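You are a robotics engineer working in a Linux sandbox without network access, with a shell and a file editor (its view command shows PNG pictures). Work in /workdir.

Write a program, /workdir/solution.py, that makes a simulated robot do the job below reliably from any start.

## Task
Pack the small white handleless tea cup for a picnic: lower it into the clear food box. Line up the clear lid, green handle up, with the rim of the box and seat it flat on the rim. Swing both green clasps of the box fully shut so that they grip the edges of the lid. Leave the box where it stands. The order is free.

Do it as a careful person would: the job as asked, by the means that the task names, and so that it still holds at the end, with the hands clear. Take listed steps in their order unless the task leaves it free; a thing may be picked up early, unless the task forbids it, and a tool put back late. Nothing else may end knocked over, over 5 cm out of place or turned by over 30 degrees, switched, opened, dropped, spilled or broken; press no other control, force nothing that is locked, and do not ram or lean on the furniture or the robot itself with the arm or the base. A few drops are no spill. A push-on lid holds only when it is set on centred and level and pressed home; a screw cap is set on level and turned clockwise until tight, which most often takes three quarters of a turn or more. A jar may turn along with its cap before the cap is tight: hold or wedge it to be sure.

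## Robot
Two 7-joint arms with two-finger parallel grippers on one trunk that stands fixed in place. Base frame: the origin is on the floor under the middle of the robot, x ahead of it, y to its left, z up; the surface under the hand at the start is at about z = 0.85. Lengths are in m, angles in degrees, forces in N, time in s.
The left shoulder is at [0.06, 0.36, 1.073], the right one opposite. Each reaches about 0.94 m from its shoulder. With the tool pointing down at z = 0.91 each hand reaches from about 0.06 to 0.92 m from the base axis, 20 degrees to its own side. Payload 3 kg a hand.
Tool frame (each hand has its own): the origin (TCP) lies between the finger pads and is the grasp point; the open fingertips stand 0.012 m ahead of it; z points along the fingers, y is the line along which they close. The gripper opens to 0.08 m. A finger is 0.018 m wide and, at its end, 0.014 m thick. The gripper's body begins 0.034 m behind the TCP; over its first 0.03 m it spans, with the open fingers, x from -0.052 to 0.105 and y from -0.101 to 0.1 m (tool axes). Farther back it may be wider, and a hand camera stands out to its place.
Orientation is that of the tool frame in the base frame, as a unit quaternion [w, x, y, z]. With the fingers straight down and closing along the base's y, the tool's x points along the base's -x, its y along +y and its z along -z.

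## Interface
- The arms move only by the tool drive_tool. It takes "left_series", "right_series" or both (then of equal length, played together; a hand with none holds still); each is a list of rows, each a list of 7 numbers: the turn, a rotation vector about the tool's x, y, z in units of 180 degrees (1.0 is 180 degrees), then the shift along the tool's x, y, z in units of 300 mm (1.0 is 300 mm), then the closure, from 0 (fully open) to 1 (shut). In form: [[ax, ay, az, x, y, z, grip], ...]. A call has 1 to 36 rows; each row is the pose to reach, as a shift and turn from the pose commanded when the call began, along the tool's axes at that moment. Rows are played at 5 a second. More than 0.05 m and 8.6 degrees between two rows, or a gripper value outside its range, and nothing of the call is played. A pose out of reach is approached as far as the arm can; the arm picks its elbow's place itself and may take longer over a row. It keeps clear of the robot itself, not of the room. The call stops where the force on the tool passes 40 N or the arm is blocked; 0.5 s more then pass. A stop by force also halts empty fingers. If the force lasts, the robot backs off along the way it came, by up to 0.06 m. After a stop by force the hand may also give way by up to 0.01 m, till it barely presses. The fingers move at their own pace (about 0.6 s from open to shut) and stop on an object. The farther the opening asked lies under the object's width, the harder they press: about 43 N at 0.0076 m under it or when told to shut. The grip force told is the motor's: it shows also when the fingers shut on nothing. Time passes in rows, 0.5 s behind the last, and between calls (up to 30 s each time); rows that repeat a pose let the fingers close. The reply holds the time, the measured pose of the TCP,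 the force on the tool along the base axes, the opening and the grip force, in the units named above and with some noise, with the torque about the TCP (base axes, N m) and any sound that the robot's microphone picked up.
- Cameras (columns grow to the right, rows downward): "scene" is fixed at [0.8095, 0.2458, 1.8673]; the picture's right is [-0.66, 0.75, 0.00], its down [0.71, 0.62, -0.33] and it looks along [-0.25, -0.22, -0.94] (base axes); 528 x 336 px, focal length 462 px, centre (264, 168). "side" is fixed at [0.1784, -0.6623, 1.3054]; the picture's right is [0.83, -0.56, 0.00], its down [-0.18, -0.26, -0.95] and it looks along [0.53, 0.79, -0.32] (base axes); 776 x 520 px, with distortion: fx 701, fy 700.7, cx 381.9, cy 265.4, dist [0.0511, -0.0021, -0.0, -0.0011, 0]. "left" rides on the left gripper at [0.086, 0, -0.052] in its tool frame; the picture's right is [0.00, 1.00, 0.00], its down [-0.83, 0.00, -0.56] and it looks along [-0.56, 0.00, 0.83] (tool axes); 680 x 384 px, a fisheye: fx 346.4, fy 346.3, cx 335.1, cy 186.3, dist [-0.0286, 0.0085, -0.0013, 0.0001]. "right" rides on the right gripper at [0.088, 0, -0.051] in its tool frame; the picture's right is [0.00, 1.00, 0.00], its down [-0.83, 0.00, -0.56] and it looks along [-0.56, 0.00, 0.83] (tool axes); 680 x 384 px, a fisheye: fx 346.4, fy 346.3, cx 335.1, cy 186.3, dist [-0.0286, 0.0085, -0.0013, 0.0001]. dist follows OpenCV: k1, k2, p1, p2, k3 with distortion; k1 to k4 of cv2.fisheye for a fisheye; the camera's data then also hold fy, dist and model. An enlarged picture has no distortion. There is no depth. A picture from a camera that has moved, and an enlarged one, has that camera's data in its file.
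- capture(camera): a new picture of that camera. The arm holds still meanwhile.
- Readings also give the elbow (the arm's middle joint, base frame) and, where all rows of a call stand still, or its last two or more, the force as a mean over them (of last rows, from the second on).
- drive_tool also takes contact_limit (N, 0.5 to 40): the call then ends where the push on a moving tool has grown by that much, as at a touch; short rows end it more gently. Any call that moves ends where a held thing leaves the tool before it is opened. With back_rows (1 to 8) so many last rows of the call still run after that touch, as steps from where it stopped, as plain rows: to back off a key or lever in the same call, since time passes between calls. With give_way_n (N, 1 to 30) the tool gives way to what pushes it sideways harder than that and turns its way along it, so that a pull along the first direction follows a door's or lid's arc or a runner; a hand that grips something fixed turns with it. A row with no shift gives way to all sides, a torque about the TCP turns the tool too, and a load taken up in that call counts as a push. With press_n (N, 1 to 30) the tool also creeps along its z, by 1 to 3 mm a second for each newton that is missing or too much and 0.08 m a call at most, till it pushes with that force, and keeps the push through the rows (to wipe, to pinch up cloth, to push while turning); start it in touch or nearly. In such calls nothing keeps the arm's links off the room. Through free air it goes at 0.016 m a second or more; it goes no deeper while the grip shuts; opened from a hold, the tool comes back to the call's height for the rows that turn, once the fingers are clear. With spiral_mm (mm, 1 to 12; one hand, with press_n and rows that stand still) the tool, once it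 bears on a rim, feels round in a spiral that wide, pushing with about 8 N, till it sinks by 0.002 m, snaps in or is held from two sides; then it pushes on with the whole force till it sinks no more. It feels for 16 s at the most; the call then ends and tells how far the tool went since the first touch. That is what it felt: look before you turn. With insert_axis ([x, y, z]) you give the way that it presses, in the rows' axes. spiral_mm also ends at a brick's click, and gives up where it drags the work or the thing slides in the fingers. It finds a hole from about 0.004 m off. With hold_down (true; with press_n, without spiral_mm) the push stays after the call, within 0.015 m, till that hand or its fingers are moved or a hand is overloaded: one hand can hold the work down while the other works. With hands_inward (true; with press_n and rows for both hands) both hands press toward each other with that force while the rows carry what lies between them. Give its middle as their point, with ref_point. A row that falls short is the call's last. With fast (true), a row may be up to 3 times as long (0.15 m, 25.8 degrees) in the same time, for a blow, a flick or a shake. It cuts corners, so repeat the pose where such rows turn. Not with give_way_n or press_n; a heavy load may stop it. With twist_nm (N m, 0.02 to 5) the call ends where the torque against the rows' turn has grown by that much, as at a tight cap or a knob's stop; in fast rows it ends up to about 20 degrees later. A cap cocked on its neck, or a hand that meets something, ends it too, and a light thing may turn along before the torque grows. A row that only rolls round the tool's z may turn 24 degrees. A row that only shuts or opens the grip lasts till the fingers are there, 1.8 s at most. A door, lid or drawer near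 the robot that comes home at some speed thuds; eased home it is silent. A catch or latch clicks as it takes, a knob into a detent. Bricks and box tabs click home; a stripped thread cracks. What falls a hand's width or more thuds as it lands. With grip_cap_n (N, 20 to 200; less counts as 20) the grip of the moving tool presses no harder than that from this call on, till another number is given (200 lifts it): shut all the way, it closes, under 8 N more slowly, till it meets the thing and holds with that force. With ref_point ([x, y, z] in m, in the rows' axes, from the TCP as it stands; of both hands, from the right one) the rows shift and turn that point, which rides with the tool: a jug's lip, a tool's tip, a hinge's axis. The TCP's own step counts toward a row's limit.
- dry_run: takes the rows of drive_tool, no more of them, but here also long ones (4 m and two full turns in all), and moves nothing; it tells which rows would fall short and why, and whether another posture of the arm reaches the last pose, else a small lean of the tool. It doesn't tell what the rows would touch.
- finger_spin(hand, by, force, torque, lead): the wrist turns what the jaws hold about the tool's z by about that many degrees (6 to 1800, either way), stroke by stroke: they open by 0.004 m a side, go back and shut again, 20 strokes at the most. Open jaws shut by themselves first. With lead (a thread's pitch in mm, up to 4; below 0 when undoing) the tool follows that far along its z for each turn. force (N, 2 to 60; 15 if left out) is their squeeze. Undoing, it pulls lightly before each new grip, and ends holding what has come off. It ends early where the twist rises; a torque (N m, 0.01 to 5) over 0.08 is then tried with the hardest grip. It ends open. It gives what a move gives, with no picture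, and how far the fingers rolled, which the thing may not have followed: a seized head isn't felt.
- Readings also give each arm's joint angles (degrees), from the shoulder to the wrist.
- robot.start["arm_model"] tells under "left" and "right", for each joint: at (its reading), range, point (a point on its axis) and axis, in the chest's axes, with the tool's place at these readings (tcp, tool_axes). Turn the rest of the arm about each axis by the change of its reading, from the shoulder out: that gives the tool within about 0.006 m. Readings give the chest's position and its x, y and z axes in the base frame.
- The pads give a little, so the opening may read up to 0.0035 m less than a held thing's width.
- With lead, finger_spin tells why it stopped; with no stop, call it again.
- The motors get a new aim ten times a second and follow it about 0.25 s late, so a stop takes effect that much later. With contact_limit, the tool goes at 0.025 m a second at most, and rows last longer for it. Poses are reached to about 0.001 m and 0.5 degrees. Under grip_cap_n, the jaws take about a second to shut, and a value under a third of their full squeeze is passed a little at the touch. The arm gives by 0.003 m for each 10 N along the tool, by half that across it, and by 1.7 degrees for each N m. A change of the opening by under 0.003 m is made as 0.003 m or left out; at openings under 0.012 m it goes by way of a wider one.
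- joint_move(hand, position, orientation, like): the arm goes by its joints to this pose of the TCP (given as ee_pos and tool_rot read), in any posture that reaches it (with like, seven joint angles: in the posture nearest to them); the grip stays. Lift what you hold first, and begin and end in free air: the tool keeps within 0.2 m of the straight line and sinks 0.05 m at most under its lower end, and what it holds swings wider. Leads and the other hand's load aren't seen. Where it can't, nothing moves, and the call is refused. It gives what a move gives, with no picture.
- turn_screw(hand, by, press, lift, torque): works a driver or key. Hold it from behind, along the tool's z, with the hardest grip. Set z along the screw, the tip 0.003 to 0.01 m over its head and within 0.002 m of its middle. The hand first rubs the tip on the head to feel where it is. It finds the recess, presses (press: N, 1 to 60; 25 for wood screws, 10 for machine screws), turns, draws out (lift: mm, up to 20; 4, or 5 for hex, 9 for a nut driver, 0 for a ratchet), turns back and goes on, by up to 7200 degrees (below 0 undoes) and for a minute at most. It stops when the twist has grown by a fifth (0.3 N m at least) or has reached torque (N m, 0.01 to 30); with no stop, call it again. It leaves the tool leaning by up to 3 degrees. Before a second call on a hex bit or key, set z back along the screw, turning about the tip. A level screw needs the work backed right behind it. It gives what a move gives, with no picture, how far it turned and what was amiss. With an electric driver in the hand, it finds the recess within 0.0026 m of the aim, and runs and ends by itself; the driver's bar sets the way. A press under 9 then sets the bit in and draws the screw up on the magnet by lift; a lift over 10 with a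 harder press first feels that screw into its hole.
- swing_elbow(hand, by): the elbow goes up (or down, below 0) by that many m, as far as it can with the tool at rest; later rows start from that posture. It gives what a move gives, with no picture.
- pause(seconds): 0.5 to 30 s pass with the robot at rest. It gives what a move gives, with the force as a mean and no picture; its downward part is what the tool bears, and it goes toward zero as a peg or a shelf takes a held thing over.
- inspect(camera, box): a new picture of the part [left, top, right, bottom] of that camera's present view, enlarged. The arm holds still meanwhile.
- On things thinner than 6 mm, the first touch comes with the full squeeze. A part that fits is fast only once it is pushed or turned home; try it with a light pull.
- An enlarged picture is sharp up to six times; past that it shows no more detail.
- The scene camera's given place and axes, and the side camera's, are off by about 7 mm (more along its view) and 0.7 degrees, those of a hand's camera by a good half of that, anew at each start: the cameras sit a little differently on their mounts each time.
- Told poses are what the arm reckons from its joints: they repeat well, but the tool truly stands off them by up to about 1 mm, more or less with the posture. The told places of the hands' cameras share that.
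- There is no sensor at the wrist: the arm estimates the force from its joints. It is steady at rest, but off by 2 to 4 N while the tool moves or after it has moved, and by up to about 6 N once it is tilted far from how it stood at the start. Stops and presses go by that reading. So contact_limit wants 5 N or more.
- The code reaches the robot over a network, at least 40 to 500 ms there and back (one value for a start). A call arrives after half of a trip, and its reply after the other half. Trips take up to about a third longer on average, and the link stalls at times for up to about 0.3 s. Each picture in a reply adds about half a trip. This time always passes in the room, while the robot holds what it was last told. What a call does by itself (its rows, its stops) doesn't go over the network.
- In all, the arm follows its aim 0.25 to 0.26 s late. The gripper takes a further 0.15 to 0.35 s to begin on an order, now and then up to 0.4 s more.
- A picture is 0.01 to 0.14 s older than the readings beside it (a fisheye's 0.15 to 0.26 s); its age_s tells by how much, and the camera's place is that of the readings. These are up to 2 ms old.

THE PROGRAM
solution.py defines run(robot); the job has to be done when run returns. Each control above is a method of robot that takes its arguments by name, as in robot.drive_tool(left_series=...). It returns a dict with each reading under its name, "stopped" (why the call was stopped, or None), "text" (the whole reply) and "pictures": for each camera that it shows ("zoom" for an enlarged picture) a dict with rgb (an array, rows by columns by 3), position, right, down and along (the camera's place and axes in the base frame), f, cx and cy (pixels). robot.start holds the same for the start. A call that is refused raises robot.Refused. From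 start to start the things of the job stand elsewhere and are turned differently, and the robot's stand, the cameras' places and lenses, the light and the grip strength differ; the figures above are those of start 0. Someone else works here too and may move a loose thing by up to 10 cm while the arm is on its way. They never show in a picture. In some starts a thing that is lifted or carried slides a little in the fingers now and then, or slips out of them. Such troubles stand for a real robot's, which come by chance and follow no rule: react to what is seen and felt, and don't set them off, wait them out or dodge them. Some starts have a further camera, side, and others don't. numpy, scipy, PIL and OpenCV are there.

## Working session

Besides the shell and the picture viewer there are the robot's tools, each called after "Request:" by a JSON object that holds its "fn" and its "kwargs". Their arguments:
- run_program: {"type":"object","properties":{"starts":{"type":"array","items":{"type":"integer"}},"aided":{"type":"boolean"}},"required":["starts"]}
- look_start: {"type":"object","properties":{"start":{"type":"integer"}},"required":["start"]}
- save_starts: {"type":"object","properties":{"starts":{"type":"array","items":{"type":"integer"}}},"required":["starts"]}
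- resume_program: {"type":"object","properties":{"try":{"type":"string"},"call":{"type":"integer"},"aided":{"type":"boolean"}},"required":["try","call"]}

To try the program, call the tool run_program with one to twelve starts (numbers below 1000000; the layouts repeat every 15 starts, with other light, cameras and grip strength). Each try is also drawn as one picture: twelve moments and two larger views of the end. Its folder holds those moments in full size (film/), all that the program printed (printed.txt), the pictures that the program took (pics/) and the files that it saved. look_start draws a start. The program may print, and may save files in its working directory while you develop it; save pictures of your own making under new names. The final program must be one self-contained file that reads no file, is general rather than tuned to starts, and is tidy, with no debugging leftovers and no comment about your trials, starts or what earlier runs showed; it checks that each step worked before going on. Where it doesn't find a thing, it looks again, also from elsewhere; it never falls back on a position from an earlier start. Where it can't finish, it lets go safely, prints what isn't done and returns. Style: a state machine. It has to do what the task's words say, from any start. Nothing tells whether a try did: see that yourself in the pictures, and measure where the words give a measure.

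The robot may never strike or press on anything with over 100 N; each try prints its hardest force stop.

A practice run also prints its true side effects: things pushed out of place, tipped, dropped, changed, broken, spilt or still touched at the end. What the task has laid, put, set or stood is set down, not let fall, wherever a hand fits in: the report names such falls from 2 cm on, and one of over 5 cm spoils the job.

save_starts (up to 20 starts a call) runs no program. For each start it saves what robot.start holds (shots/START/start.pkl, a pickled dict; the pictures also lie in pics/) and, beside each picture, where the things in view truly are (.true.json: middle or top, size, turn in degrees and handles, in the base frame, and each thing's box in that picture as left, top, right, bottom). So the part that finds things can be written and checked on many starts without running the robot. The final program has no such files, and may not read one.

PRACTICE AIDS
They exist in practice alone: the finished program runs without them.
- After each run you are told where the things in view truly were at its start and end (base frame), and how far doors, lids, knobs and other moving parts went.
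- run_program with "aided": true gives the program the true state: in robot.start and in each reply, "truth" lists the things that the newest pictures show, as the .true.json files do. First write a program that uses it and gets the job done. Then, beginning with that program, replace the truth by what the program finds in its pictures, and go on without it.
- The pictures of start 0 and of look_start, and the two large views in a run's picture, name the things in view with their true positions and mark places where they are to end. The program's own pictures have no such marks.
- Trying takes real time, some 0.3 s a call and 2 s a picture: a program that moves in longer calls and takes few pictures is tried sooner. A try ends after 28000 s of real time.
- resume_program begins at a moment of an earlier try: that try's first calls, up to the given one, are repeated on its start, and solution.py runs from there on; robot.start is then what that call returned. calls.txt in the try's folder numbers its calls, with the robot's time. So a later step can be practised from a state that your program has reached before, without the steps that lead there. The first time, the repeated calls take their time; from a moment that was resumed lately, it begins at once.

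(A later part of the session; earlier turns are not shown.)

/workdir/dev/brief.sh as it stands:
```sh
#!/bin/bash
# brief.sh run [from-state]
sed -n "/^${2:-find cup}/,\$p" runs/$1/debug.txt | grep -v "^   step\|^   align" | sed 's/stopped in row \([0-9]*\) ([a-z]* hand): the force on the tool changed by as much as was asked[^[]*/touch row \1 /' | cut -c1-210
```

Request:
{"fn": "resume_program", "kwargs": {"try": "028_start43", "call": 43, "aided": true}}

```text
start 43: the program ran to its end; ended at 339 s after 146 calls; force stops 0; side effects: none; picture: runs/031_start43/film.png
truly, at the start (base frame, m): small tea cup middle [0.601, 0.332, 0.885], turned -130.0 degrees; clear food box middle [0.611, 0.042, 0.891], turned 116.0 degrees; clear box lid middle [0.629, -0.252, 0.869], turned -136.0 degrees; clear box top [0.611, 0.042, 0.933], turned 116.0 degrees; green box clasp middle [0.519, -0.003, 0.913], turned to 100.0 degrees (shut 0.0, open 150.0); green box clasp middle [0.703, 0.087, 0.913], turned to 100.0 degrees (shut 0.0, open 150.0); mug middle [0.86, 0.18, 0.897], turned 110.0 degrees; plastic board middle [0.87, 0.43, 0.855], turned -88.0 degrees
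truly, at the end (base frame, m): small tea cup middle [0.611, 0.042, 0.889], turned 9.0 degrees; clear food box middle [0.611, 0.042, 0.891], turned 116.0 degrees; clear box lid middle [0.611, 0.041, 0.947], turned 116.0 degrees; clear box top [0.611, 0.042, 0.933], turned 116.0 degrees; green box clasp middle [0.533, 0.004, 0.932], turned to -0.0 degrees (shut 0.0, open 150.0); green box clasp middle [0.689, 0.079, 0.932], turned to 0.0 degrees (shut 0.0, open 150.0)
truly, parts that move: green box clasp turns from 0 (shut) to 150 (open) degrees: 100 at the start, -0 to 100 on the way, -0 at the end; green box clasp turns from 0 (shut) to 150 (open) degrees: 100 at the start, 100 to 100 on the way, 100 at the end; top drawer unit drawer slides from 0 (shut) to 663 (open) mm: 0 at the start, 0 to 0 on the way, 0 at the end; kettle switch turns from 0 (shut) to 14 (open) degrees: 0 at the start, 0 to 0 on the way, 0 at the end; second drawer unit drawer slides from 0 (shut) to 663 (open) mm: 0 at the start, 0 to 0 on the way, 0 at the end; green box clasp turns from 0 (shut) to 150 (open) degrees: 100 at the start, 100 to 100 on the way, 100 at the end; green box clasp turns from 0 (shut) to 150 (open) degrees: 100 at the start, 0 to 100 on the way, 0 at the end; green box clasp turns from 0 (shut) to 150 (open) degrees: 100.1 at the start, 100.1 to 100.1 on the way, 100.1 at the end
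The cup is packed, the lid is seated and both clasps are shut.
```

```bash
cd /workdir && dev/brief.sh 031_start43 "find cup" | head -24 | cut -c1-190; ls runs/031_start43/film; sed -n 70,100p runs/031_start43/calls.txt | tr '\n' ';'
```

```text
find cup 118.5
  look#9 left t 123.8  cup [0.63, 0.412, 0.88] 165.0 88; box [0.611, 0.042, 0.891] 116.0 0; lid [0.629, -0.252, 0.869] -136.0 0; c 100.0; c 100.0;
   cup 0.51 [635.  405.  848.8]
   fallen 0.99 [634.  411.  879.3] 68 taper 0.50
stand cup 123.8
   chose left cost 14.15 strain 0.20 spare 0.132 twist [106, 106, -93, -93] yaw 68 lean 38 []
  look#10 left t 133.4  cup [0.63, 0.412, 0.88] 165.0 88; box [0.611, 0.042, 0.891] 116.0 0; lid [0.629, -0.252, 0.869] -136.0 0; c 100.0; c 100.0;
   fallen 0.96 [630.  411.  879.3] 69 taper 0.71
   width 0.0604
   stop touch row 19 [599.1 245.9 914.1] [-1.1, -0.4, 0.0]
find cup 161.7
  look#11 left t 169.3  cup [0.608, 0.25, 0.885] 14.0 0; box [0.611, 0.042, 0.891] 116.0 0; lid [0.629, -0.252, 0.869] -136.0 0; c 100.0; c 100.0;
   cup 1.11 [605.  245.  848.8]
pick cup 169.3
   chose left cost 0.00 strain 0.00 spare 0.149 twist [-3, -3, 10] yaw -60 lean 0 []
  look#12 left t 177.3  cup [0.608, 0.25, 0.885] 14.0 0; box [0.611, 0.042, 0.891] 116.0 0; lid [0.629, -0.252, 0.869] -136.0 0; c 100.0; c 100.0;
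   cup 1.18 [610.  250.  848.8]
   width 0.059
place cup 185.6
  look#13 left t 189.1  cup [0.611, 0.041, 0.998] 9.0 0; box [0.611, 0.042, 0.891] 116.0 0; lid [0.629, -0.252, 0.869] -136.0 0; c 100.0; c 100.0;
   fit box q 0.51 green 1.00 [611.7  42.4 848.3] yaw 24.76 tilt 0.18 moved [ 1.1  0.5 -0.5]
   stop touch row 10 [611.5  42.2 909.3] [-0.4, 1.5, 1.4]
   landed True [-0.3 -0.1  0. ]
check cup 201.1
00_70s.png
01_83s.png
02_101s.png
03_113s.png
04_131s.png
05_156s.png
06_177s.png
07_210s.png
08_235s.png
09_262s.png
10_311s.png
11_339s.png
70 117.2 s drive_tool;71 118.5 s pause;72 118.8 s capture;73 122.5 s drive_tool;74 123.8 s pause;75 124.2 s capture;76 127.6 s dry_run;77 130.6 s drive_tool;78 132.0 s drive_tool;79 133.4 s pause;80 133.8 s capture;81 135.2 s drive_tool;82 138.1 s drive_tool;83 140.0 s drive_tool;84 142.2 s drive_tool;85 147.4 s drive_tool;86 149.8 s drive_tool;87 151.7 s drive_tool;88 156.2 s drive_tool;89 157.7 s drive_tool;90 161.7 s drive_tool;91 163.2 s drive_tool;92 168.0 s drive_tool;93 169.3 s pause;94 169.7 s capture;95 172.2 s dry_run;96 174.6 s drive_tool;97 176.0 s drive_tool;98 177.3 s pause;99 177.6 s capture;100 178.8 s drive_tool;
```

View /workdir/runs/031_start43/film.png

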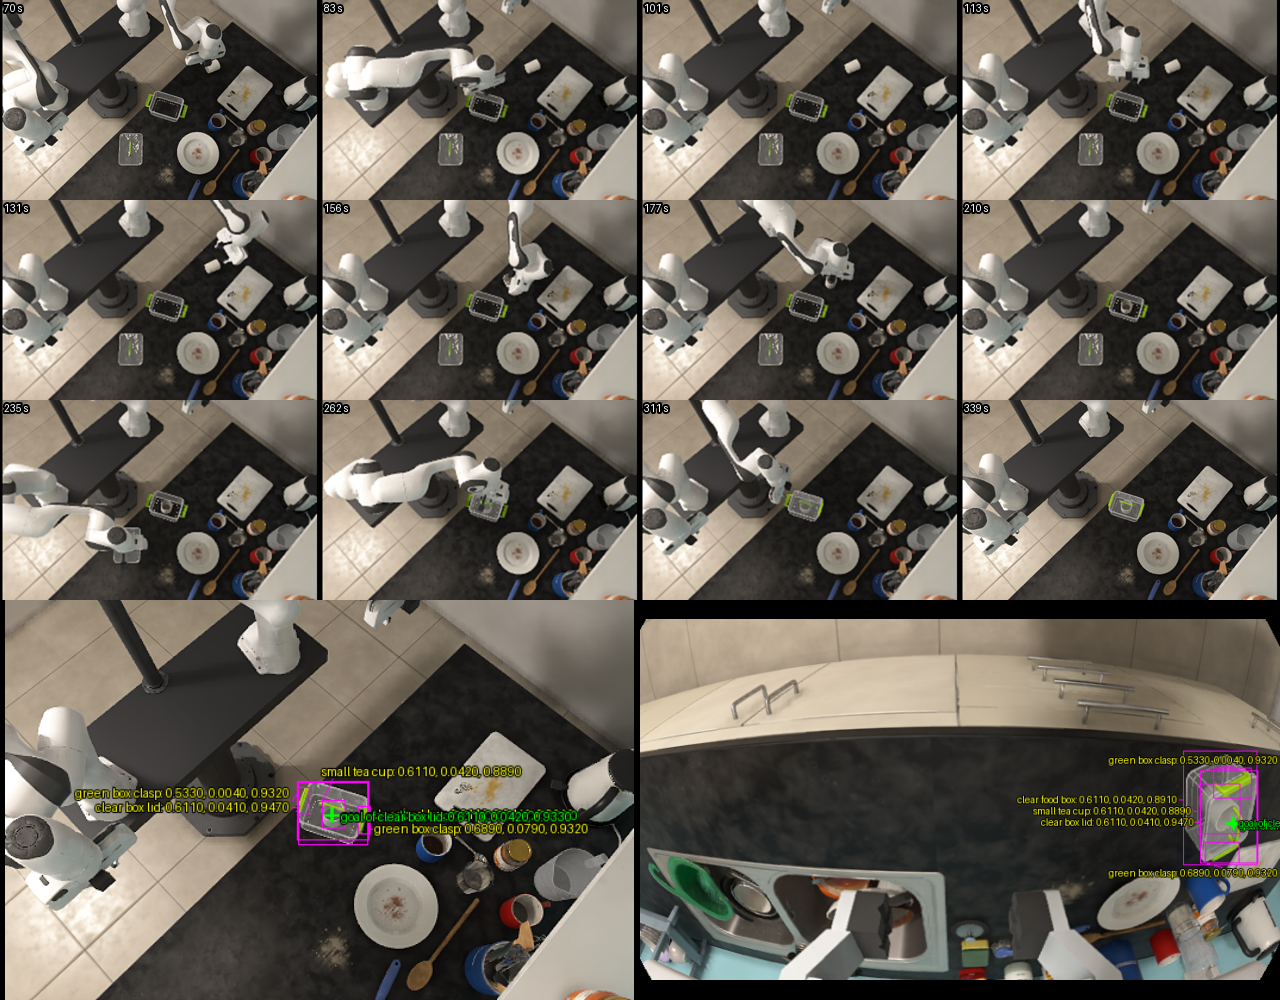

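```bash
cd /workdir; ls; wc -l src/*.py; cat build.py; cat src/a_head.py src/b_geom.py
```

```text
build.py
dev
mont.py
pics
runs
shots
solution.py
src
start0
tab.py
   34 src/a_head.py
   61 src/b_geom.py
  317 src/c_vis.py
  162 src/d_hand.py
  474 src/e_job.py
   24 src/z_dbg.py
 1072 total
import sys,glob
src=''.join(open(f).read() for f in sorted(glob.glob('/workdir/src/[a-y]_*.py')))
if sys.argv[1:]==['final']:
    src=''.join(l for l in src.splitlines(True) if not l.rstrip().endswith('#D'))
else:
    src+=open('/workdir/src/z_dbg.py').read()
    for f in sys.argv[1:]: src+=open(f).read()
compile(src,'solution.py','exec')
open('/workdir/solution.py','w').write(src)
print(len(src.splitlines()),'lines')
"""Packs the tea cup into the food box, seats the lid on it and shuts both clasps.

Everything is found in the pictures of the two hand cameras, which are first calibrated on the box.
Lengths are in m and angles in degrees. The frames of box and lid stand on their foot, x lengthwise.
"""
import itertools

import cv2
import numpy as np
from scipy.optimize import least_squares
from scipy.spatial.transform import Rotation

X, Y, Z = np.eye(3)

# The robot
SHOULDER = np.array([0.06, 0.36, 1.073])
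ARM_LENGTH, WRIST_LENGTH, WRIST_OFFSET = 0.715, 0.207, 0.088
CAMERA_PLACE, CAMERA_AXIS = np.array([0.087, 0, -0.052]), np.array([-0.56, 0, 0.83])
FULL_OPENING, FINGER_WIDTH, FINGERTIP = 0.08, 0.018, 0.012

# The counter and the things on it
COUNTER = 0.85
CLUTTER_FROM, CLUTTER_HEIGHT = 0.66, 0.097  # other things stand at the back of the counter
TRAVEL = COUNTER + 0.17
CUP_RADIUS, CUP_FOOT_RADIUS, CUP_HEIGHT = 0.0305, 0.029, 0.07
HALF_LENGTH, HALF_WIDTH = 0.084, 0.062
BOX_FLOOR, BOX_HEIGHT = 0.004, 0.083
SEAT = 0.078                        # height of the seated lid's foot
HANDLE_HEIGHT = 0.035
HINGE = np.array([0.0865, 0, 0.066])
HEEL = np.array([0.003, 0, 0.0238])  # a shut clasp's outer corner, from its hinge
CLASP_SECTION = np.array([HEEL, [-0.008, 0, 0.0247], [-0.003, 0, 0.011], [0.003, 0, 0.011]])
CLASP_WIDTH = 0.066
CLASP_SHUT = 7.0


# ---------------------------------------------------------------- geometry

def unit(v):
    return v / (np.linalg.norm(v, axis=-1, keepdims=True) + 1e-12)


def turn(vector):
    """Rotation matrix of a rotation vector given in degrees."""
    return Rotation.from_rotvec(np.radians(vector)).as_matrix()


def wrap(angle, period=360.0):
    return (angle + period / 2) % period - period / 2


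def bearing(v):
    return float(np.degrees(np.arctan2(v[1], v[0])))


def heading(angle):
    return turn(Z * angle)[:, 0]


class Pose:
    """A rigid placement: rotation matrix R and position p."""

    def __init__(self, R, p):
        self.R, self.p = np.array(R, float), np.array(p, float)

    @staticmethod
    def level(p, yaw=0.0):
        return Pose(turn(Z * yaw), p)

    def __call__(self, points):
        return np.asarray(points) @ self.R.T + self.p

    def __matmul__(self, other):
        return Pose(self.R @ other.R, self(other.p))

    def inverse(self):
        return Pose(self.R.T, -self.R.T @ self.p)

    def shifted(self, shift):
        return Pose(self.R, self.p + shift)

    def nudged(self, step):
        """Shifted by step[:3] (m) and turned about its own origin by step[3:] (rad)."""
        return Pose(Rotation.from_rotvec(step[3:]).as_matrix() @ self.R, self.p + step[:3])

    def resembles(self, other):
        return np.linalg.norm(self.p - other.p) < 0.03 and abs(wrap(self.yaw - other.yaw)) < 40

    @property
    def yaw(self):
        return bearing(self.R[:, 0])

    @property
    def tilt(self):
        return float(np.degrees(np.arccos(np.clip(self.R[2, 2], -1, 1))))
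```

```bash
cd /workdir; cat src/c_vis.py
```

```text
# ---------------------------------------------------------------- pictures

class View:
    """A picture of a hand's fisheye camera; mount corrects the camera's told place."""

    def __init__(self, picture, mount):
        axes = np.c_[picture["right"], picture["down"], picture["along"]]
        self.told = Pose(Rotation.from_matrix(axes).as_matrix(), picture["position"])
        self.pose = self.told @ mount
        self.focal = np.array([picture["f"], picture.get("fy", picture["f"])])
        self.centre = np.array([picture["cx"], picture["cy"]]) - 0.5
        self.dist = picture["dist"]
        rgb = picture["rgb"].astype(np.float32)
        smooth = cv2.GaussianBlur(rgb, (0, 0), 0.8)
        red, green, blue = cv2.split(smooth)
        pale = cv2.GaussianBlur(rgb.min(axis=2), (0, 0), 0.7)
        white = max(np.percentile(pale, 99), 60.0)
        self.pale = pale / white
        self.lime = (np.clip(((green - blue) / (green + 10) - 0.25) / 0.3, 0, 1)
                     * np.clip((green / (red + 5) - 1.0) / 0.12, 0, 1))
        # The dark, grey counter; the lower third is left out for the dark finger pads.
        bare = (smooth.max(axis=2) < 0.4 * white) & (np.ptp(smooth, axis=2) < 0.1 * white)
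        bare[2 * len(bare) // 3:] = False
        self.bare = cv2.erode(bare.astype(np.float32), np.ones((5, 5)))

    def project(self, points):
        q = self.pose.inverse()(points)
        r = np.hypot(q[..., 0], q[..., 1]) + 1e-12
        angle = np.minimum(np.arctan2(r, q[..., 2]), 1.6)
        bent = angle * np.polyval([*self.dist[::-1], 1.0], angle ** 2)
        return self.centre + self.focal * q[..., :2] * (bent / r)[..., None]

    def contrast(self, bright, dark, full):
        """For each row of two tables of points, how much paler the first are, from -1 to 1."""
        a, b = self.sample(self.pale, bright), self.sample(self.pale, dark)
        return np.nan_to_num(np.clip((a - b) / (a + b + 0.1) / full, -1, 1)).mean(axis=1)

    def sample(self, image, points):
        """The image's values at a table of points; NaN outside the picture."""
        return cv2.remap(image, self.project(points).astype(np.float32), None, cv2.INTER_LINEAR,
                         borderMode=cv2.BORDER_CONSTANT, borderValue=np.nan)


class Shape:
    """The pale bands that run round the box or the lid, and points on its green parts.

    Each band is (inset from the lid's edge, height, half width, brightness).
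    """

    def __init__(self, corner, bands, green):
        inset, height, self.radii, self.gains = np.array(bands).T
        inner = np.array([HALF_LENGTH - corner, HALF_WIDTH - corner, 0])
        centres = [inner * [sx, sy, 0] for sx, sy in ((1, 1), (-1, 1), (-1, -1), (1, -1))]
        track = []
        for k, centre in enumerate(centres):
            count = int(np.linalg.norm(centre - centres[k - 1]) / 0.004)
            track += [(p, heading(90 * k)) for p in np.linspace(centres[k - 1], centre, count + 1)]
            track += [(centre, heading(90 * k + a)) for a in (15, 30, 45, 60, 75)]
        self.points = np.array([p + np.outer(corner - inset, out) + np.outer(height, Z) for p, out in track])
        self.tangents = np.array([np.cross(Z, out) for _, out in track])
        self.sides = np.abs(self.tangents[:, 0]) > 0.9
        self.corners = ~self.sides & (np.abs(self.points[:, 0, 1]) > CLASP_WIDTH / 2 + 0.003)
        self.green = np.array(green)


ACROSS = np.linspace(-0.028, 0.028, 9)
BOX = Shape(0.0198, [(0.0026, 0.0825, 0.0018, 1), (0.0009, 0.077, 0.0014, 0.67)],
            [[end * 0.11, t, 0.063] for end in (1, -1) for t in ACROSS])
LID = Shape(0.0188, [(0.0011, 0.007, 0.0013, 1), (0, 0.0008, 0.0008, 0.82)],
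            [[t, 0, HANDLE_HEIGHT] for t in ACROSS])
COVERED_BOX = Shape(0.019, [(0.0011, 0.085, 0.0013, 1), (0.0026, 0.0825, 0.0018, 0.8),
                            (0, 0.0788, 0.0008, 0.9), (0.0009, 0.077, 0.0014, 0.7)],
                    LID.green + Z * SEAT)

# How unsure a pose is, as shifts (m) and turns (rad)
UNCALIBRATED = np.array([0.015, 0.015, 0.015, 0.02, 0.02, 0.04])
STANDING = np.array([0.008, 0.008, 0.001, 0.003, 0.003, 0.05])
LOOSE = np.array([0.006, 0.006, 0.006, 0.07, 0.07, 0.05])


class Match:
    """How well a shape's bands match the picture when slid sideways, sample by sample."""

    def __init__(self, view, shape, pose, search):
        bands = pose(shape.points) - view.pose.p
        ray, tangent = bands[:, 0], shape.tangents @ pose.R.T
        depth = np.linalg.norm(ray, axis=1)
        side = unit(np.cross(tangent, ray))
        scale = depth[:, None] / np.einsum("nbk,nk->nb", bands, unit(ray))
        offsets = np.einsum("nbk,nk->nb", bands, side) * scale
        pixel = depth / view.focal[0]
        step = max(0.4 * np.median(pixel), 1e-4)
        margin = shape.radii.max() + 3 * pixel[:, None]
        span = int((np.abs(offsets) + margin).max() / step) + 1
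        slack = int(search / step) + 2
        grid = np.arange(-span, span + 1) * step
        blur = (1.3 * pixel + 1e-4)[:, None, None]
        inside = (shape.radii * scale)[..., None] - np.abs(grid - offsets[..., None])
        template = unit(np.diff((shape.gains[:, None] * (1 + np.tanh(inside / blur))).max(axis=1)))
        window = ((grid[1:] > offsets.min(axis=1, keepdims=True) - margin)
                  & (grid[1:] < offsets.max(axis=1, keepdims=True) + margin))

        line = np.arange(-span - slack, span + slack + 1) * step
        across = view.pose.p + ray[:, None] + side[:, None] * line[:, None]
        slope = np.diff(np.mean([view.sample(view.pale, across + tangent[:, None] * t)
                                 for t in np.linspace(-0.0016, 0.0016, 5)], axis=0))
        windows = np.lib.stride_tricks.sliding_window_view(slope, 2 * span, axis=1)
        self.seen = ~(np.isnan(windows[:, slack]) & window).any(axis=1)
        windows = np.nan_to_num(windows)
        overlap = np.einsum("nsk,nk->ns", windows, template)
        energy = np.einsum("nsk,nk->ns", windows ** 2, window.astype(float))
        faint = (0.03 ** 2 * step / pixel)[:, None]
        self.curves = np.clip(overlap / np.sqrt(energy + faint), 0, None) * self.seen[:, None]
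        self.step, self.slack, self.parts = step, slack, (shape.sides, shape.corners)
        self.lever = np.c_[side, np.cross(view.pose.p + ray - pose.p, side)]

        best = np.argmax(overlap * self.curves, axis=1)
        strength = self.curves[np.arange(len(best)), best]
        self.found = rows = np.flatnonzero((best > 0) & (best < 2 * slack) & (strength > 0.5))
        before, peak, after = (overlap[rows, best[rows] + k] for k in (-1, 0, 1))
        fine = np.clip(0.5 * (after - before) / np.maximum(2 * peak - before - after, 1e-9), -1, 1)
        self.shift = (best[rows] - slack + fine) * step
        self.local = shape.points[rows, 0]
        self.normals = unit(np.cross(tangent[rows], ray[rows] + side[rows] * self.shift[:, None])) @ view.pose.R
        self.weights = strength[rows] ** 2 / pixel[rows]

    def quality(self):
        """The mean match, from 0 to 1, of the long sides or of the corners, whichever is worse."""
        return min(self.curves[part, self.slack].sum() / max(self.seen[part].sum(), part.sum() / 2)
                   for part in self.parts)

    def consensus(self, spread):
        """The step of the pose that most samples agree on, out of steps that fit a few each."""
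        steps = np.zeros((1, 6))
        if len(self.found):
            picks = np.random.default_rng(0).integers(len(self.found), size=(1500, 7))
            a = self.lever[self.found][picks] * spread
            at = a.transpose(0, 2, 1)
            solved = np.linalg.solve(at @ a + 0.0005 ** 2 * np.eye(6), at @ self.shift[picks, None])[..., 0]
            steps = np.r_[steps, solved[np.abs(solved).max(axis=1) < 2.5] * spread]
        index = np.clip(np.rint(steps @ self.lever.T / self.step).astype(int) + self.slack, 0, 2 * self.slack)
        sides, corners = self.parts
        votes = 0.5 + 0.5 * sides + 1.5 * corners  # a clasp may hide the middle of an end
        return steps[np.argmax(self.curves[np.arange(len(self.curves)), index] @ votes)]

    def misfit(self, camera, pose):
        """How far, in pixels, the matched samples lie from where this camera would see them."""
        return np.sum(camera.inverse()(pose(self.local)) * self.normals, axis=1) * self.weights


def fit(view, shape, pose, spread, least=0.35):
    """The shape's pose in the picture, near a pose that is unsure by spread; None if it is not there."""
    start = pose #D
    for search in (1.6 * spread[0], 0.8 * spread[0]):
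        pose = pose.nudged(Match(view, shape, pose, search).consensus(spread))
    for search in (0.0015, 0.001):
        match = Match(view, shape, pose, search)
        step = least_squares(lambda x: np.r_[match.misfit(view.pose, pose.nudged(x * spread)), x],
                             np.zeros(6), loss="cauchy", f_scale=0.6).x
        pose = pose.nudged(step * spread)
    DBG("   fit", NAMES(shape), "q %.2f" % Match(view, shape, pose, 0.0).quality(), "green %.2f" % np.nan_to_num(view.sample(view.lime, pose(shape.green[None]))).mean(), pose.p * 1e3, "yaw %.2f tilt %.2f" % (pose.yaw, pose.tilt), "moved", (pose.p - start.p) * 1e3) #D
    return pose if Match(view, shape, pose, 0.0).quality() > least else None


CELL = 0.0025
CELLS = np.stack(np.meshgrid(np.arange(0.3, 1.05, CELL), np.arange(-0.65, 0.65, CELL), [0.0],
                             indexing="ij"), axis=-1)[:, :, 0]


def gather(overhead, offsets):
    """For every cell of a picture from above, the mean of the cells at these offsets from it."""
    steps = np.rint(offsets[:, :2] / CELL).astype(int)
    edge = np.abs(steps).max()
    padded, (rows, columns) = np.pad(overhead, edge), overhead.shape
    return sum(padded[i:i + rows, j:j + columns] for i, j in steps + edge) / len(steps)


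def spot(view, shape, foot, spread):
    """Searches the whole picture for the shape standing at this height; its pose or None."""
    pale, lime = (np.nan_to_num(view.sample(image, CELLS + Z * (foot + height))) for image, height in
                  ((view.pale, shape.points[0, 0, 2]), (view.lime, shape.green[0, 2])))
    pale, lime = cv2.GaussianBlur(pale, (0, 0), 1.2), cv2.dilate(lime, np.ones((3, 3)))
    xx, xy, yy = (cv2.Sobel(pale, -1, *order) for order in ((0, 2), (1, 1), (2, 0)))
    best, pose = 0.35, None
    for yaw in range(0, 180, 3):
        frame = Pose.level(Z * foot, yaw)
        score = 0.1 + gather(lime, frame(shape.green))
        for axis in (0, 1):
            nx, ny, _ = frame.R[:, 1 - axis]
            ridge = np.clip(-(nx * nx * xx + 2 * nx * ny * xy + ny * ny * yy) / 0.08, 0, 1)
            sides = shape.points[np.abs(shape.tangents[:, axis]) > 0.99, 0]
            score *= np.sqrt(gather(ridge, frame(sides[::4])))
        cell = np.unravel_index(np.argmax(score), score.shape)
        if score[cell] > best:
            best, pose = score[cell], frame.shifted(CELLS[cell])
    DBG("   spot", NAMES(shape), "%.2f" % best) #D
    return pose and fit(view, shape, pose, spread)


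def shows_handle(view, lid):
    return lid is not None and np.nan_to_num(view.sample(view.lime, lid(LID.green[None]))).mean() > 0.7


def cup_scores(view, feet, margin):
    """How much the picture looks like an upright white cup standing at each of these places."""
    outward = turn(np.outer(np.arange(0, 360, 9), Z))[:, :, 0]
    rim = feet[:, None] + Z * CUP_HEIGHT + outward * CUP_RADIUS
    base = feet[:, None] + Z * 0.002 + outward * CUP_FOOT_RADIUS
    extent = [np.sum((ring - view.pose.p) * outward, axis=2) / (view.pose.p[2] - ring[..., 2])
              for ring in (rim, base)]
    outline = np.where((extent[0] > extent[1])[..., None], rim, base)
    lip = rim - outward * 0.0011
    return (view.contrast(outline - outward * margin, outline + outward * margin, 0.4)
            + 0.5 * view.contrast(lip, lip - outward * 1.5 * margin, 0.15))


def spot_cup(view, foot, near=None, within=0.0, least=0.75):
    """The foot of the cup standing at this height, anywhere or near a place; None if it is not seen."""
    feet = CELLS[::2, ::2].reshape(-1, 3) + Z * foot
    if near is not None:
        feet = feet[np.linalg.norm((feet - near)[:, :2], axis=1) < within]
    if not len(feet):
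        return None
    scores = np.concatenate([cup_scores(view, feet[k:k + 8000], 0.004) for k in range(0, len(feet), 8000)])
    DBG("   cup %.2f" % scores.max(), feet[np.argmax(scores)] * 1e3) #D
    if scores.max() < least:
        return None
    fine = np.linspace(-0.004, 0.004, 17)
    feet = feet[np.argmax(scores)] + np.array(list(itertools.product(fine, fine, [0.0])))
    return feet[np.argmax(cup_scores(view, feet, 0.0012))]


def fallen_cup_scores(view, middles, yaw, margin):
    """How much the picture looks like the cup lying on its side, along yaw, at each of these places."""
    axis, to_camera = heading(yaw), (view.pose.p - middles)[:, None]
    across = unit(np.cross(axis, to_camera))
    arc = np.radians(np.linspace(20, 160, 7))[:, None]
    outline, outward = [], []
    for sign in (1, -1):
        end = axis * sign * CUP_HEIGHT / 2
        hidden_half = np.cross(axis, across) * np.sign((to_camera - end) @ end)[..., None]
        outline += [sign * across * CUP_RADIUS + end * np.linspace(-0.8, 0.8, 7)[:, None],
                    end + CUP_RADIUS * (np.cos(arc) * across + np.sin(arc) * hidden_half)]
        outward += [sign * across.repeat(7, axis=1), np.cos(arc) * across + np.sin(arc) * sign * axis]
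    outline, outward = middles[:, None] + np.hstack(outline), margin * np.hstack(outward)
    return view.contrast(outline - outward, outline + outward, 0.4)


def spot_fallen_cup(view, counter, near=None, within=0.0, least=0.8):
    """The level frame in the middle of the cup that lies on its side, x towards its mouth; None if not seen."""
    def best(middles, yaws, margin):
        scores = np.array([fallen_cup_scores(view, middles, yaw, margin) for yaw in yaws])
        row, column = np.unravel_index(np.argmax(scores), scores.shape)
        return Pose.level(middles[column], yaws[row]), scores.max()

    cells = CELLS[::2, ::2] + Z * (counter + CUP_RADIUS)
    middles = cells[view.sample(view.pale, cells) > 0.25]
    if near is not None:
        middles = middles[np.linalg.norm(middles - near, axis=1) < within]
    if not len(middles):
        return None
    cup, _ = best(middles, np.arange(0, 180, 15), 0.005)
    fine = np.linspace(-0.006, 0.006, 13)
    cup, score = best(cup.p + list(itertools.product(fine, fine, [0.0])), cup.yaw + np.arange(-14, 15, 2), 0.002)

    # The cup widens towards its mouth.
    stations = np.linspace(-0.024, 0.024, 9)
    across = np.outer(np.linspace(0.023, 0.038, 60), unit(np.cross(cup.R[:, 0], view.pose.p - cup.p)))
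    axis = cup(np.outer(stations, X))[:, None]
    widths = sum(np.argmin(np.diff(view.sample(view.pale, axis + side * across)), axis=1) for side in (1, -1))
    DBG("   fallen %.2f" % score, cup.p * 1e3, "%.0f" % cup.yaw, "taper %.2f" % (widths @ stations)) #D
    return Pose.level(cup.p, cup.yaw + 180 * (widths @ stations < 0)) if score > least else None


def hinge_frame(box, end):
    """The frame of the clasp at this end (0 or 180) of the box: x outward, y along the hinge."""
    return box @ Pose.level(np.zeros(3), end) @ Pose.level(HINGE)


def clasp_angle(view, hinge):
    """How far a clasp stands open, from the outline of its bar; None if it is not seen."""
    bar = np.r_[CLASP_SECTION + Y * CLASP_WIDTH / 2, CLASP_SECTION - Y * CLASP_WIDTH / 2]
    angles = np.arange(0.0, 151.0, 2.0)
    outlines = np.zeros((len(angles), *view.lime.shape), np.uint8)
    for outline, angle in zip(outlines, angles):
        corners = np.rint(16 * view.project(hinge(bar @ turn(-Y * angle)))).astype(np.int32)
        cv2.fillConvexPoly(outline, cv2.convexHull(corners), 1, shift=4)
    swept = outlines.any(axis=0)
    green, outlines = view.lime[swept], outlines[:, swept]
    agreement = 2 * (outlines @ green) / (outlines.sum(axis=1) + green.sum() + 1)
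    DBG("   clasp", angles[np.argmax(agreement)], "%.2f" % agreement.max(), "shut %.2f" % agreement[:4].max(), "open %.2f" % agreement[15:].max()) #D
    return angles[np.argmax(agreement)] if agreement.max() > 0.5 else None


def calibrate(views, poses):
    """The camera's mount and the box's level pose that best explain several views of the box."""
    start = Pose.level(poses[-1].p * [1, 1, 0] + Z * COUNTER, poses[-1].yaw)
    poses = [p @ Pose.level(np.zeros(3), 180 * round((start.yaw - p.yaw) / 180)) for p in poses]

    def unpack(x):
        return Pose.level(np.zeros(3)).nudged(x[:6]), start.nudged(np.r_[x[6:9], 0, 0, x[9]])

    def misfit(x):
        mount, box = unpack(x)
        return np.concatenate([m.misfit(v.told @ mount, box) for v, m in zip(views, matches)] + [x / 0.05])

    x = np.zeros(10)
    for loss in ("soft_l1", "cauchy", "cauchy"):
        matches = [Match(view, BOX, pose, 0.0015) for view, pose in zip(views, poses)]
        x = least_squares(misfit, x, loss=loss, f_scale=0.7, x_scale=0.001).x
        mount, box = unpack(x)
        poses = [box] * len(views)
        for view in views:
            view.pose = view.told @ mount
    return mount, box, min(Match(view, BOX, box, 0.0).quality() for view in views)
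```

```bash
cd /workdir; cat src/d_hand.py
```

```text
# ---------------------------------------------------------------- hands

DOWN = np.diag([-1.0, 1.0, -1.0])


class Setback(Exception):
    """A step did not work out; the message says what was seen or felt."""


def pointing(p, yaw, pitch=0.0, roll=0.0):
    """A tool pose with the fingers down and the camera looking towards yaw; pitch raises the camera."""
    return Pose(turn(Z * yaw) @ DOWN @ turn(Y * pitch) @ turn(X * roll), p)


def watching(target, distance, yaw, pitch=0.0):
    """The tool pose whose camera has the target in the middle of its picture."""
    pose = pointing(target, yaw, pitch)
    return pose.shifted(-pose.R @ (CAMERA_PLACE + distance * CAMERA_AXIS))


def underside(opening):
    """Points just outside the underside of the gripper, in the tool frame."""
    def patch(xs, ys, z):
        spans = (np.linspace(a, b, int(abs(b - a) / 0.009) + 2) for a, b in (xs, ys))
        return list(itertools.product(*spans, [z]))

    points = patch((-0.036, 0.036), (-0.106, 0.106), -0.031) + patch((-0.058, -0.04), (-0.06, 0.06), -0.036)
    points += patch((0.05, 0.111), (-0.025, 0.025), -0.03)
    for side, (z, thickness) in itertools.product((1, -1), ((0.014, 0.02), (-0.012, 0.032))):
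        points += patch((-0.013, 0.013), (side * (opening / 2 + 0.004), side * (opening / 2 + thickness)), z)
    return np.array(points)


class Hand:
    def __init__(self, robot, name):
        self.robot, self.name = robot, name
        self.side = 1 if name == "left" else -1
        self.shoulder = SHOULDER * [1, self.side, 1]
        self.rest = pointing([0.42, 0.45 * self.side, 1.2], 0)
        self.mount = Pose.level(np.zeros(3))
        self.calibrated = False
        self.read(robot.start)
        self.pose, self.opening = self.measured, self.width

    def read(self, reply):
        w, x, y, z = reply[self.name + "_tool_rot"]
        self.measured = Pose(Rotation.from_quat([x, y, z, w]).as_matrix(), reply[self.name + "_ee_pos"])
        self.width = reply[self.name + "_gripper_width"]
        self.clicked = "click" in str(reply.get("heard"))
        if reply.get("heard"): DBG("   heard", reply["heard"]) #D
        self.reply = reply #D

    def settle(self, seconds=0.5):
        """Waits till the arm is still; the next move then starts from where it truly is."""
        self.read(self.robot.pause(seconds=seconds))
        self.pose = self.measured

    def look(self):
        self.settle()
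        return View(CAPTURE(self), self.mount) #D
        return View(self.robot.capture(camera=self.name)["pictures"][self.name], self.mount)

    def wrist_turn(self, pose):
        """How far the wrist is turned from the middle of its range, and that middle as a yaw."""
        middle = bearing(pose.p - self.shoulder) - 45 * self.side
        _, _, z, w = Rotation.from_matrix(pose.R @ DOWN).as_quat()
        return wrap(np.degrees(2 * np.arctan2(z, w)) - middle), middle

    def spare_reach(self, pose):
        wrist = pose(-Z * WRIST_LENGTH) - self.shoulder
        along = wrist @ pose.R[:, 2]
        return ARM_LENGTH - np.hypot(along, np.sqrt(wrist @ wrist - along ** 2) - WRIST_OFFSET)

    def strain(self, poses):
        """A cost that grows towards the end of the arm's reach and of the wrist's range."""
        reach = min(self.spare_reach(pose) for pose in poses)
        twist = max(abs(self.wrist_turn(pose)[0]) for pose in poses)
        if reach < 0.003 or twist > 155:
            return np.inf
        return 3 * max(0.0, 1 - reach / 0.04) ** 2 + 2 * (twist / 155) ** 6

    def drawn_in(self, pose):
        """The pose, moved level towards the shoulder as far as needed to be in reach."""
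        inward = unit((self.shoulder - pose.p) * [1, 1, 0])
        for _ in range(100):
            if self.spare_reach(pose) > 0.008:
                break
            pose = pose.shifted(0.003 * inward)
        return pose

    def between(self, start, end, step, angle=8.0):
        """Poses from start to end, with the wrist turning through the middle of its range."""
        ends = []
        for pose in (start, end):
            yaw = sum(self.wrist_turn(pose))
            lean = Rotation.from_matrix(turn(-Z * yaw) @ pose.R @ DOWN).as_rotvec(degrees=True)
            ends.append(np.r_[pose.p, lean[:2], yaw])
        change = ends[1] - ends[0]
        count = int(max(np.linalg.norm(change[:3]) / step, np.linalg.norm(change[3:]) / angle)) + 1
        return [Pose(turn(Z * v[5]) @ turn([v[3], v[4], 0]) @ DOWN, v[:3])
                for v in np.linspace(*ends, count + 1)[1:]]

    def rows(self, poses):
        steps = [self.pose.inverse() @ pose for pose in poses]
        closure = float(np.clip(1 - self.opening / FULL_OPENING, 0, 1))
        return {self.name + "_series": [[*(Rotation.from_matrix(s.R).as_rotvec() / np.pi).tolist(),
                                         *(s.p / 0.3).tolist(), closure] for s in steps]}

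    def can_reach(self, poses):
        path = []
        for start, end in zip([self.pose, *poses], poses):
            path += self.between(start, end, 0.3, 70.0)
        try:
            text = self.robot.dry_run(**self.rows(path))["text"]
        except self.robot.Refused:
            return False
        if "fall short" in text: DBG("   dry", text) #D
        return "fall short" not in text

    def follow(self, poses, **options):
        """Plays the poses; returns why the arm stopped early, or None."""
        for first in range(0, len(poses), 21):
            part = poses[first:first + 21]
            reply = self.robot.drive_tool(**self.rows(part), **options)
            self.read(reply)
            self.pose = self.measured if reply["stopped"] else part[-1]
            if reply["stopped"]:
                DBG("   stop", reply["stopped"][:110], self.measured.p * 1e3, reply[self.name + "_ft_force"]) #D
                if "left the tool" in reply["stopped"]:
                    raise Setback("what was held has slipped out of the fingers")
                return reply["stopped"]
        if np.linalg.norm(self.pose.p - self.measured.p) > 0.004: DBG("   SHORT", (self.measured.p - self.pose.p) * 1e3, reply["text"][-300:]) #D
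        return None

    def move(self, pose, step=0.03, **options):
        stopped = self.follow(self.between(self.pose, pose, step), **options)
        if stopped:
            raise Setback(stopped)

    def touch(self, pose, step, force):
        """Moves towards the pose; tells whether something was met on the way."""
        return self.follow(self.between(self.pose, pose, step), contact_limit=force) is not None

    def raised(self, pose):
        return self.drawn_in(pose.shifted(Z * max(0.0, TRAVEL - pose.p[2])))

    def rise(self):
        if self.pose.p[2] < TRAVEL - 0.01:
            self.move(self.raised(self.pose), 0.02)

    def travel(self, pose):
        """Goes to the pose over the top of all that stands on the counter."""
        self.rise()
        self.move(self.raised(pose))
        if pose.p[2] < TRAVEL:
            self.move(pose, 0.02)

    def grip(self, opening, **options):
        self.opening = opening
        self.follow([self.pose], **options)
```

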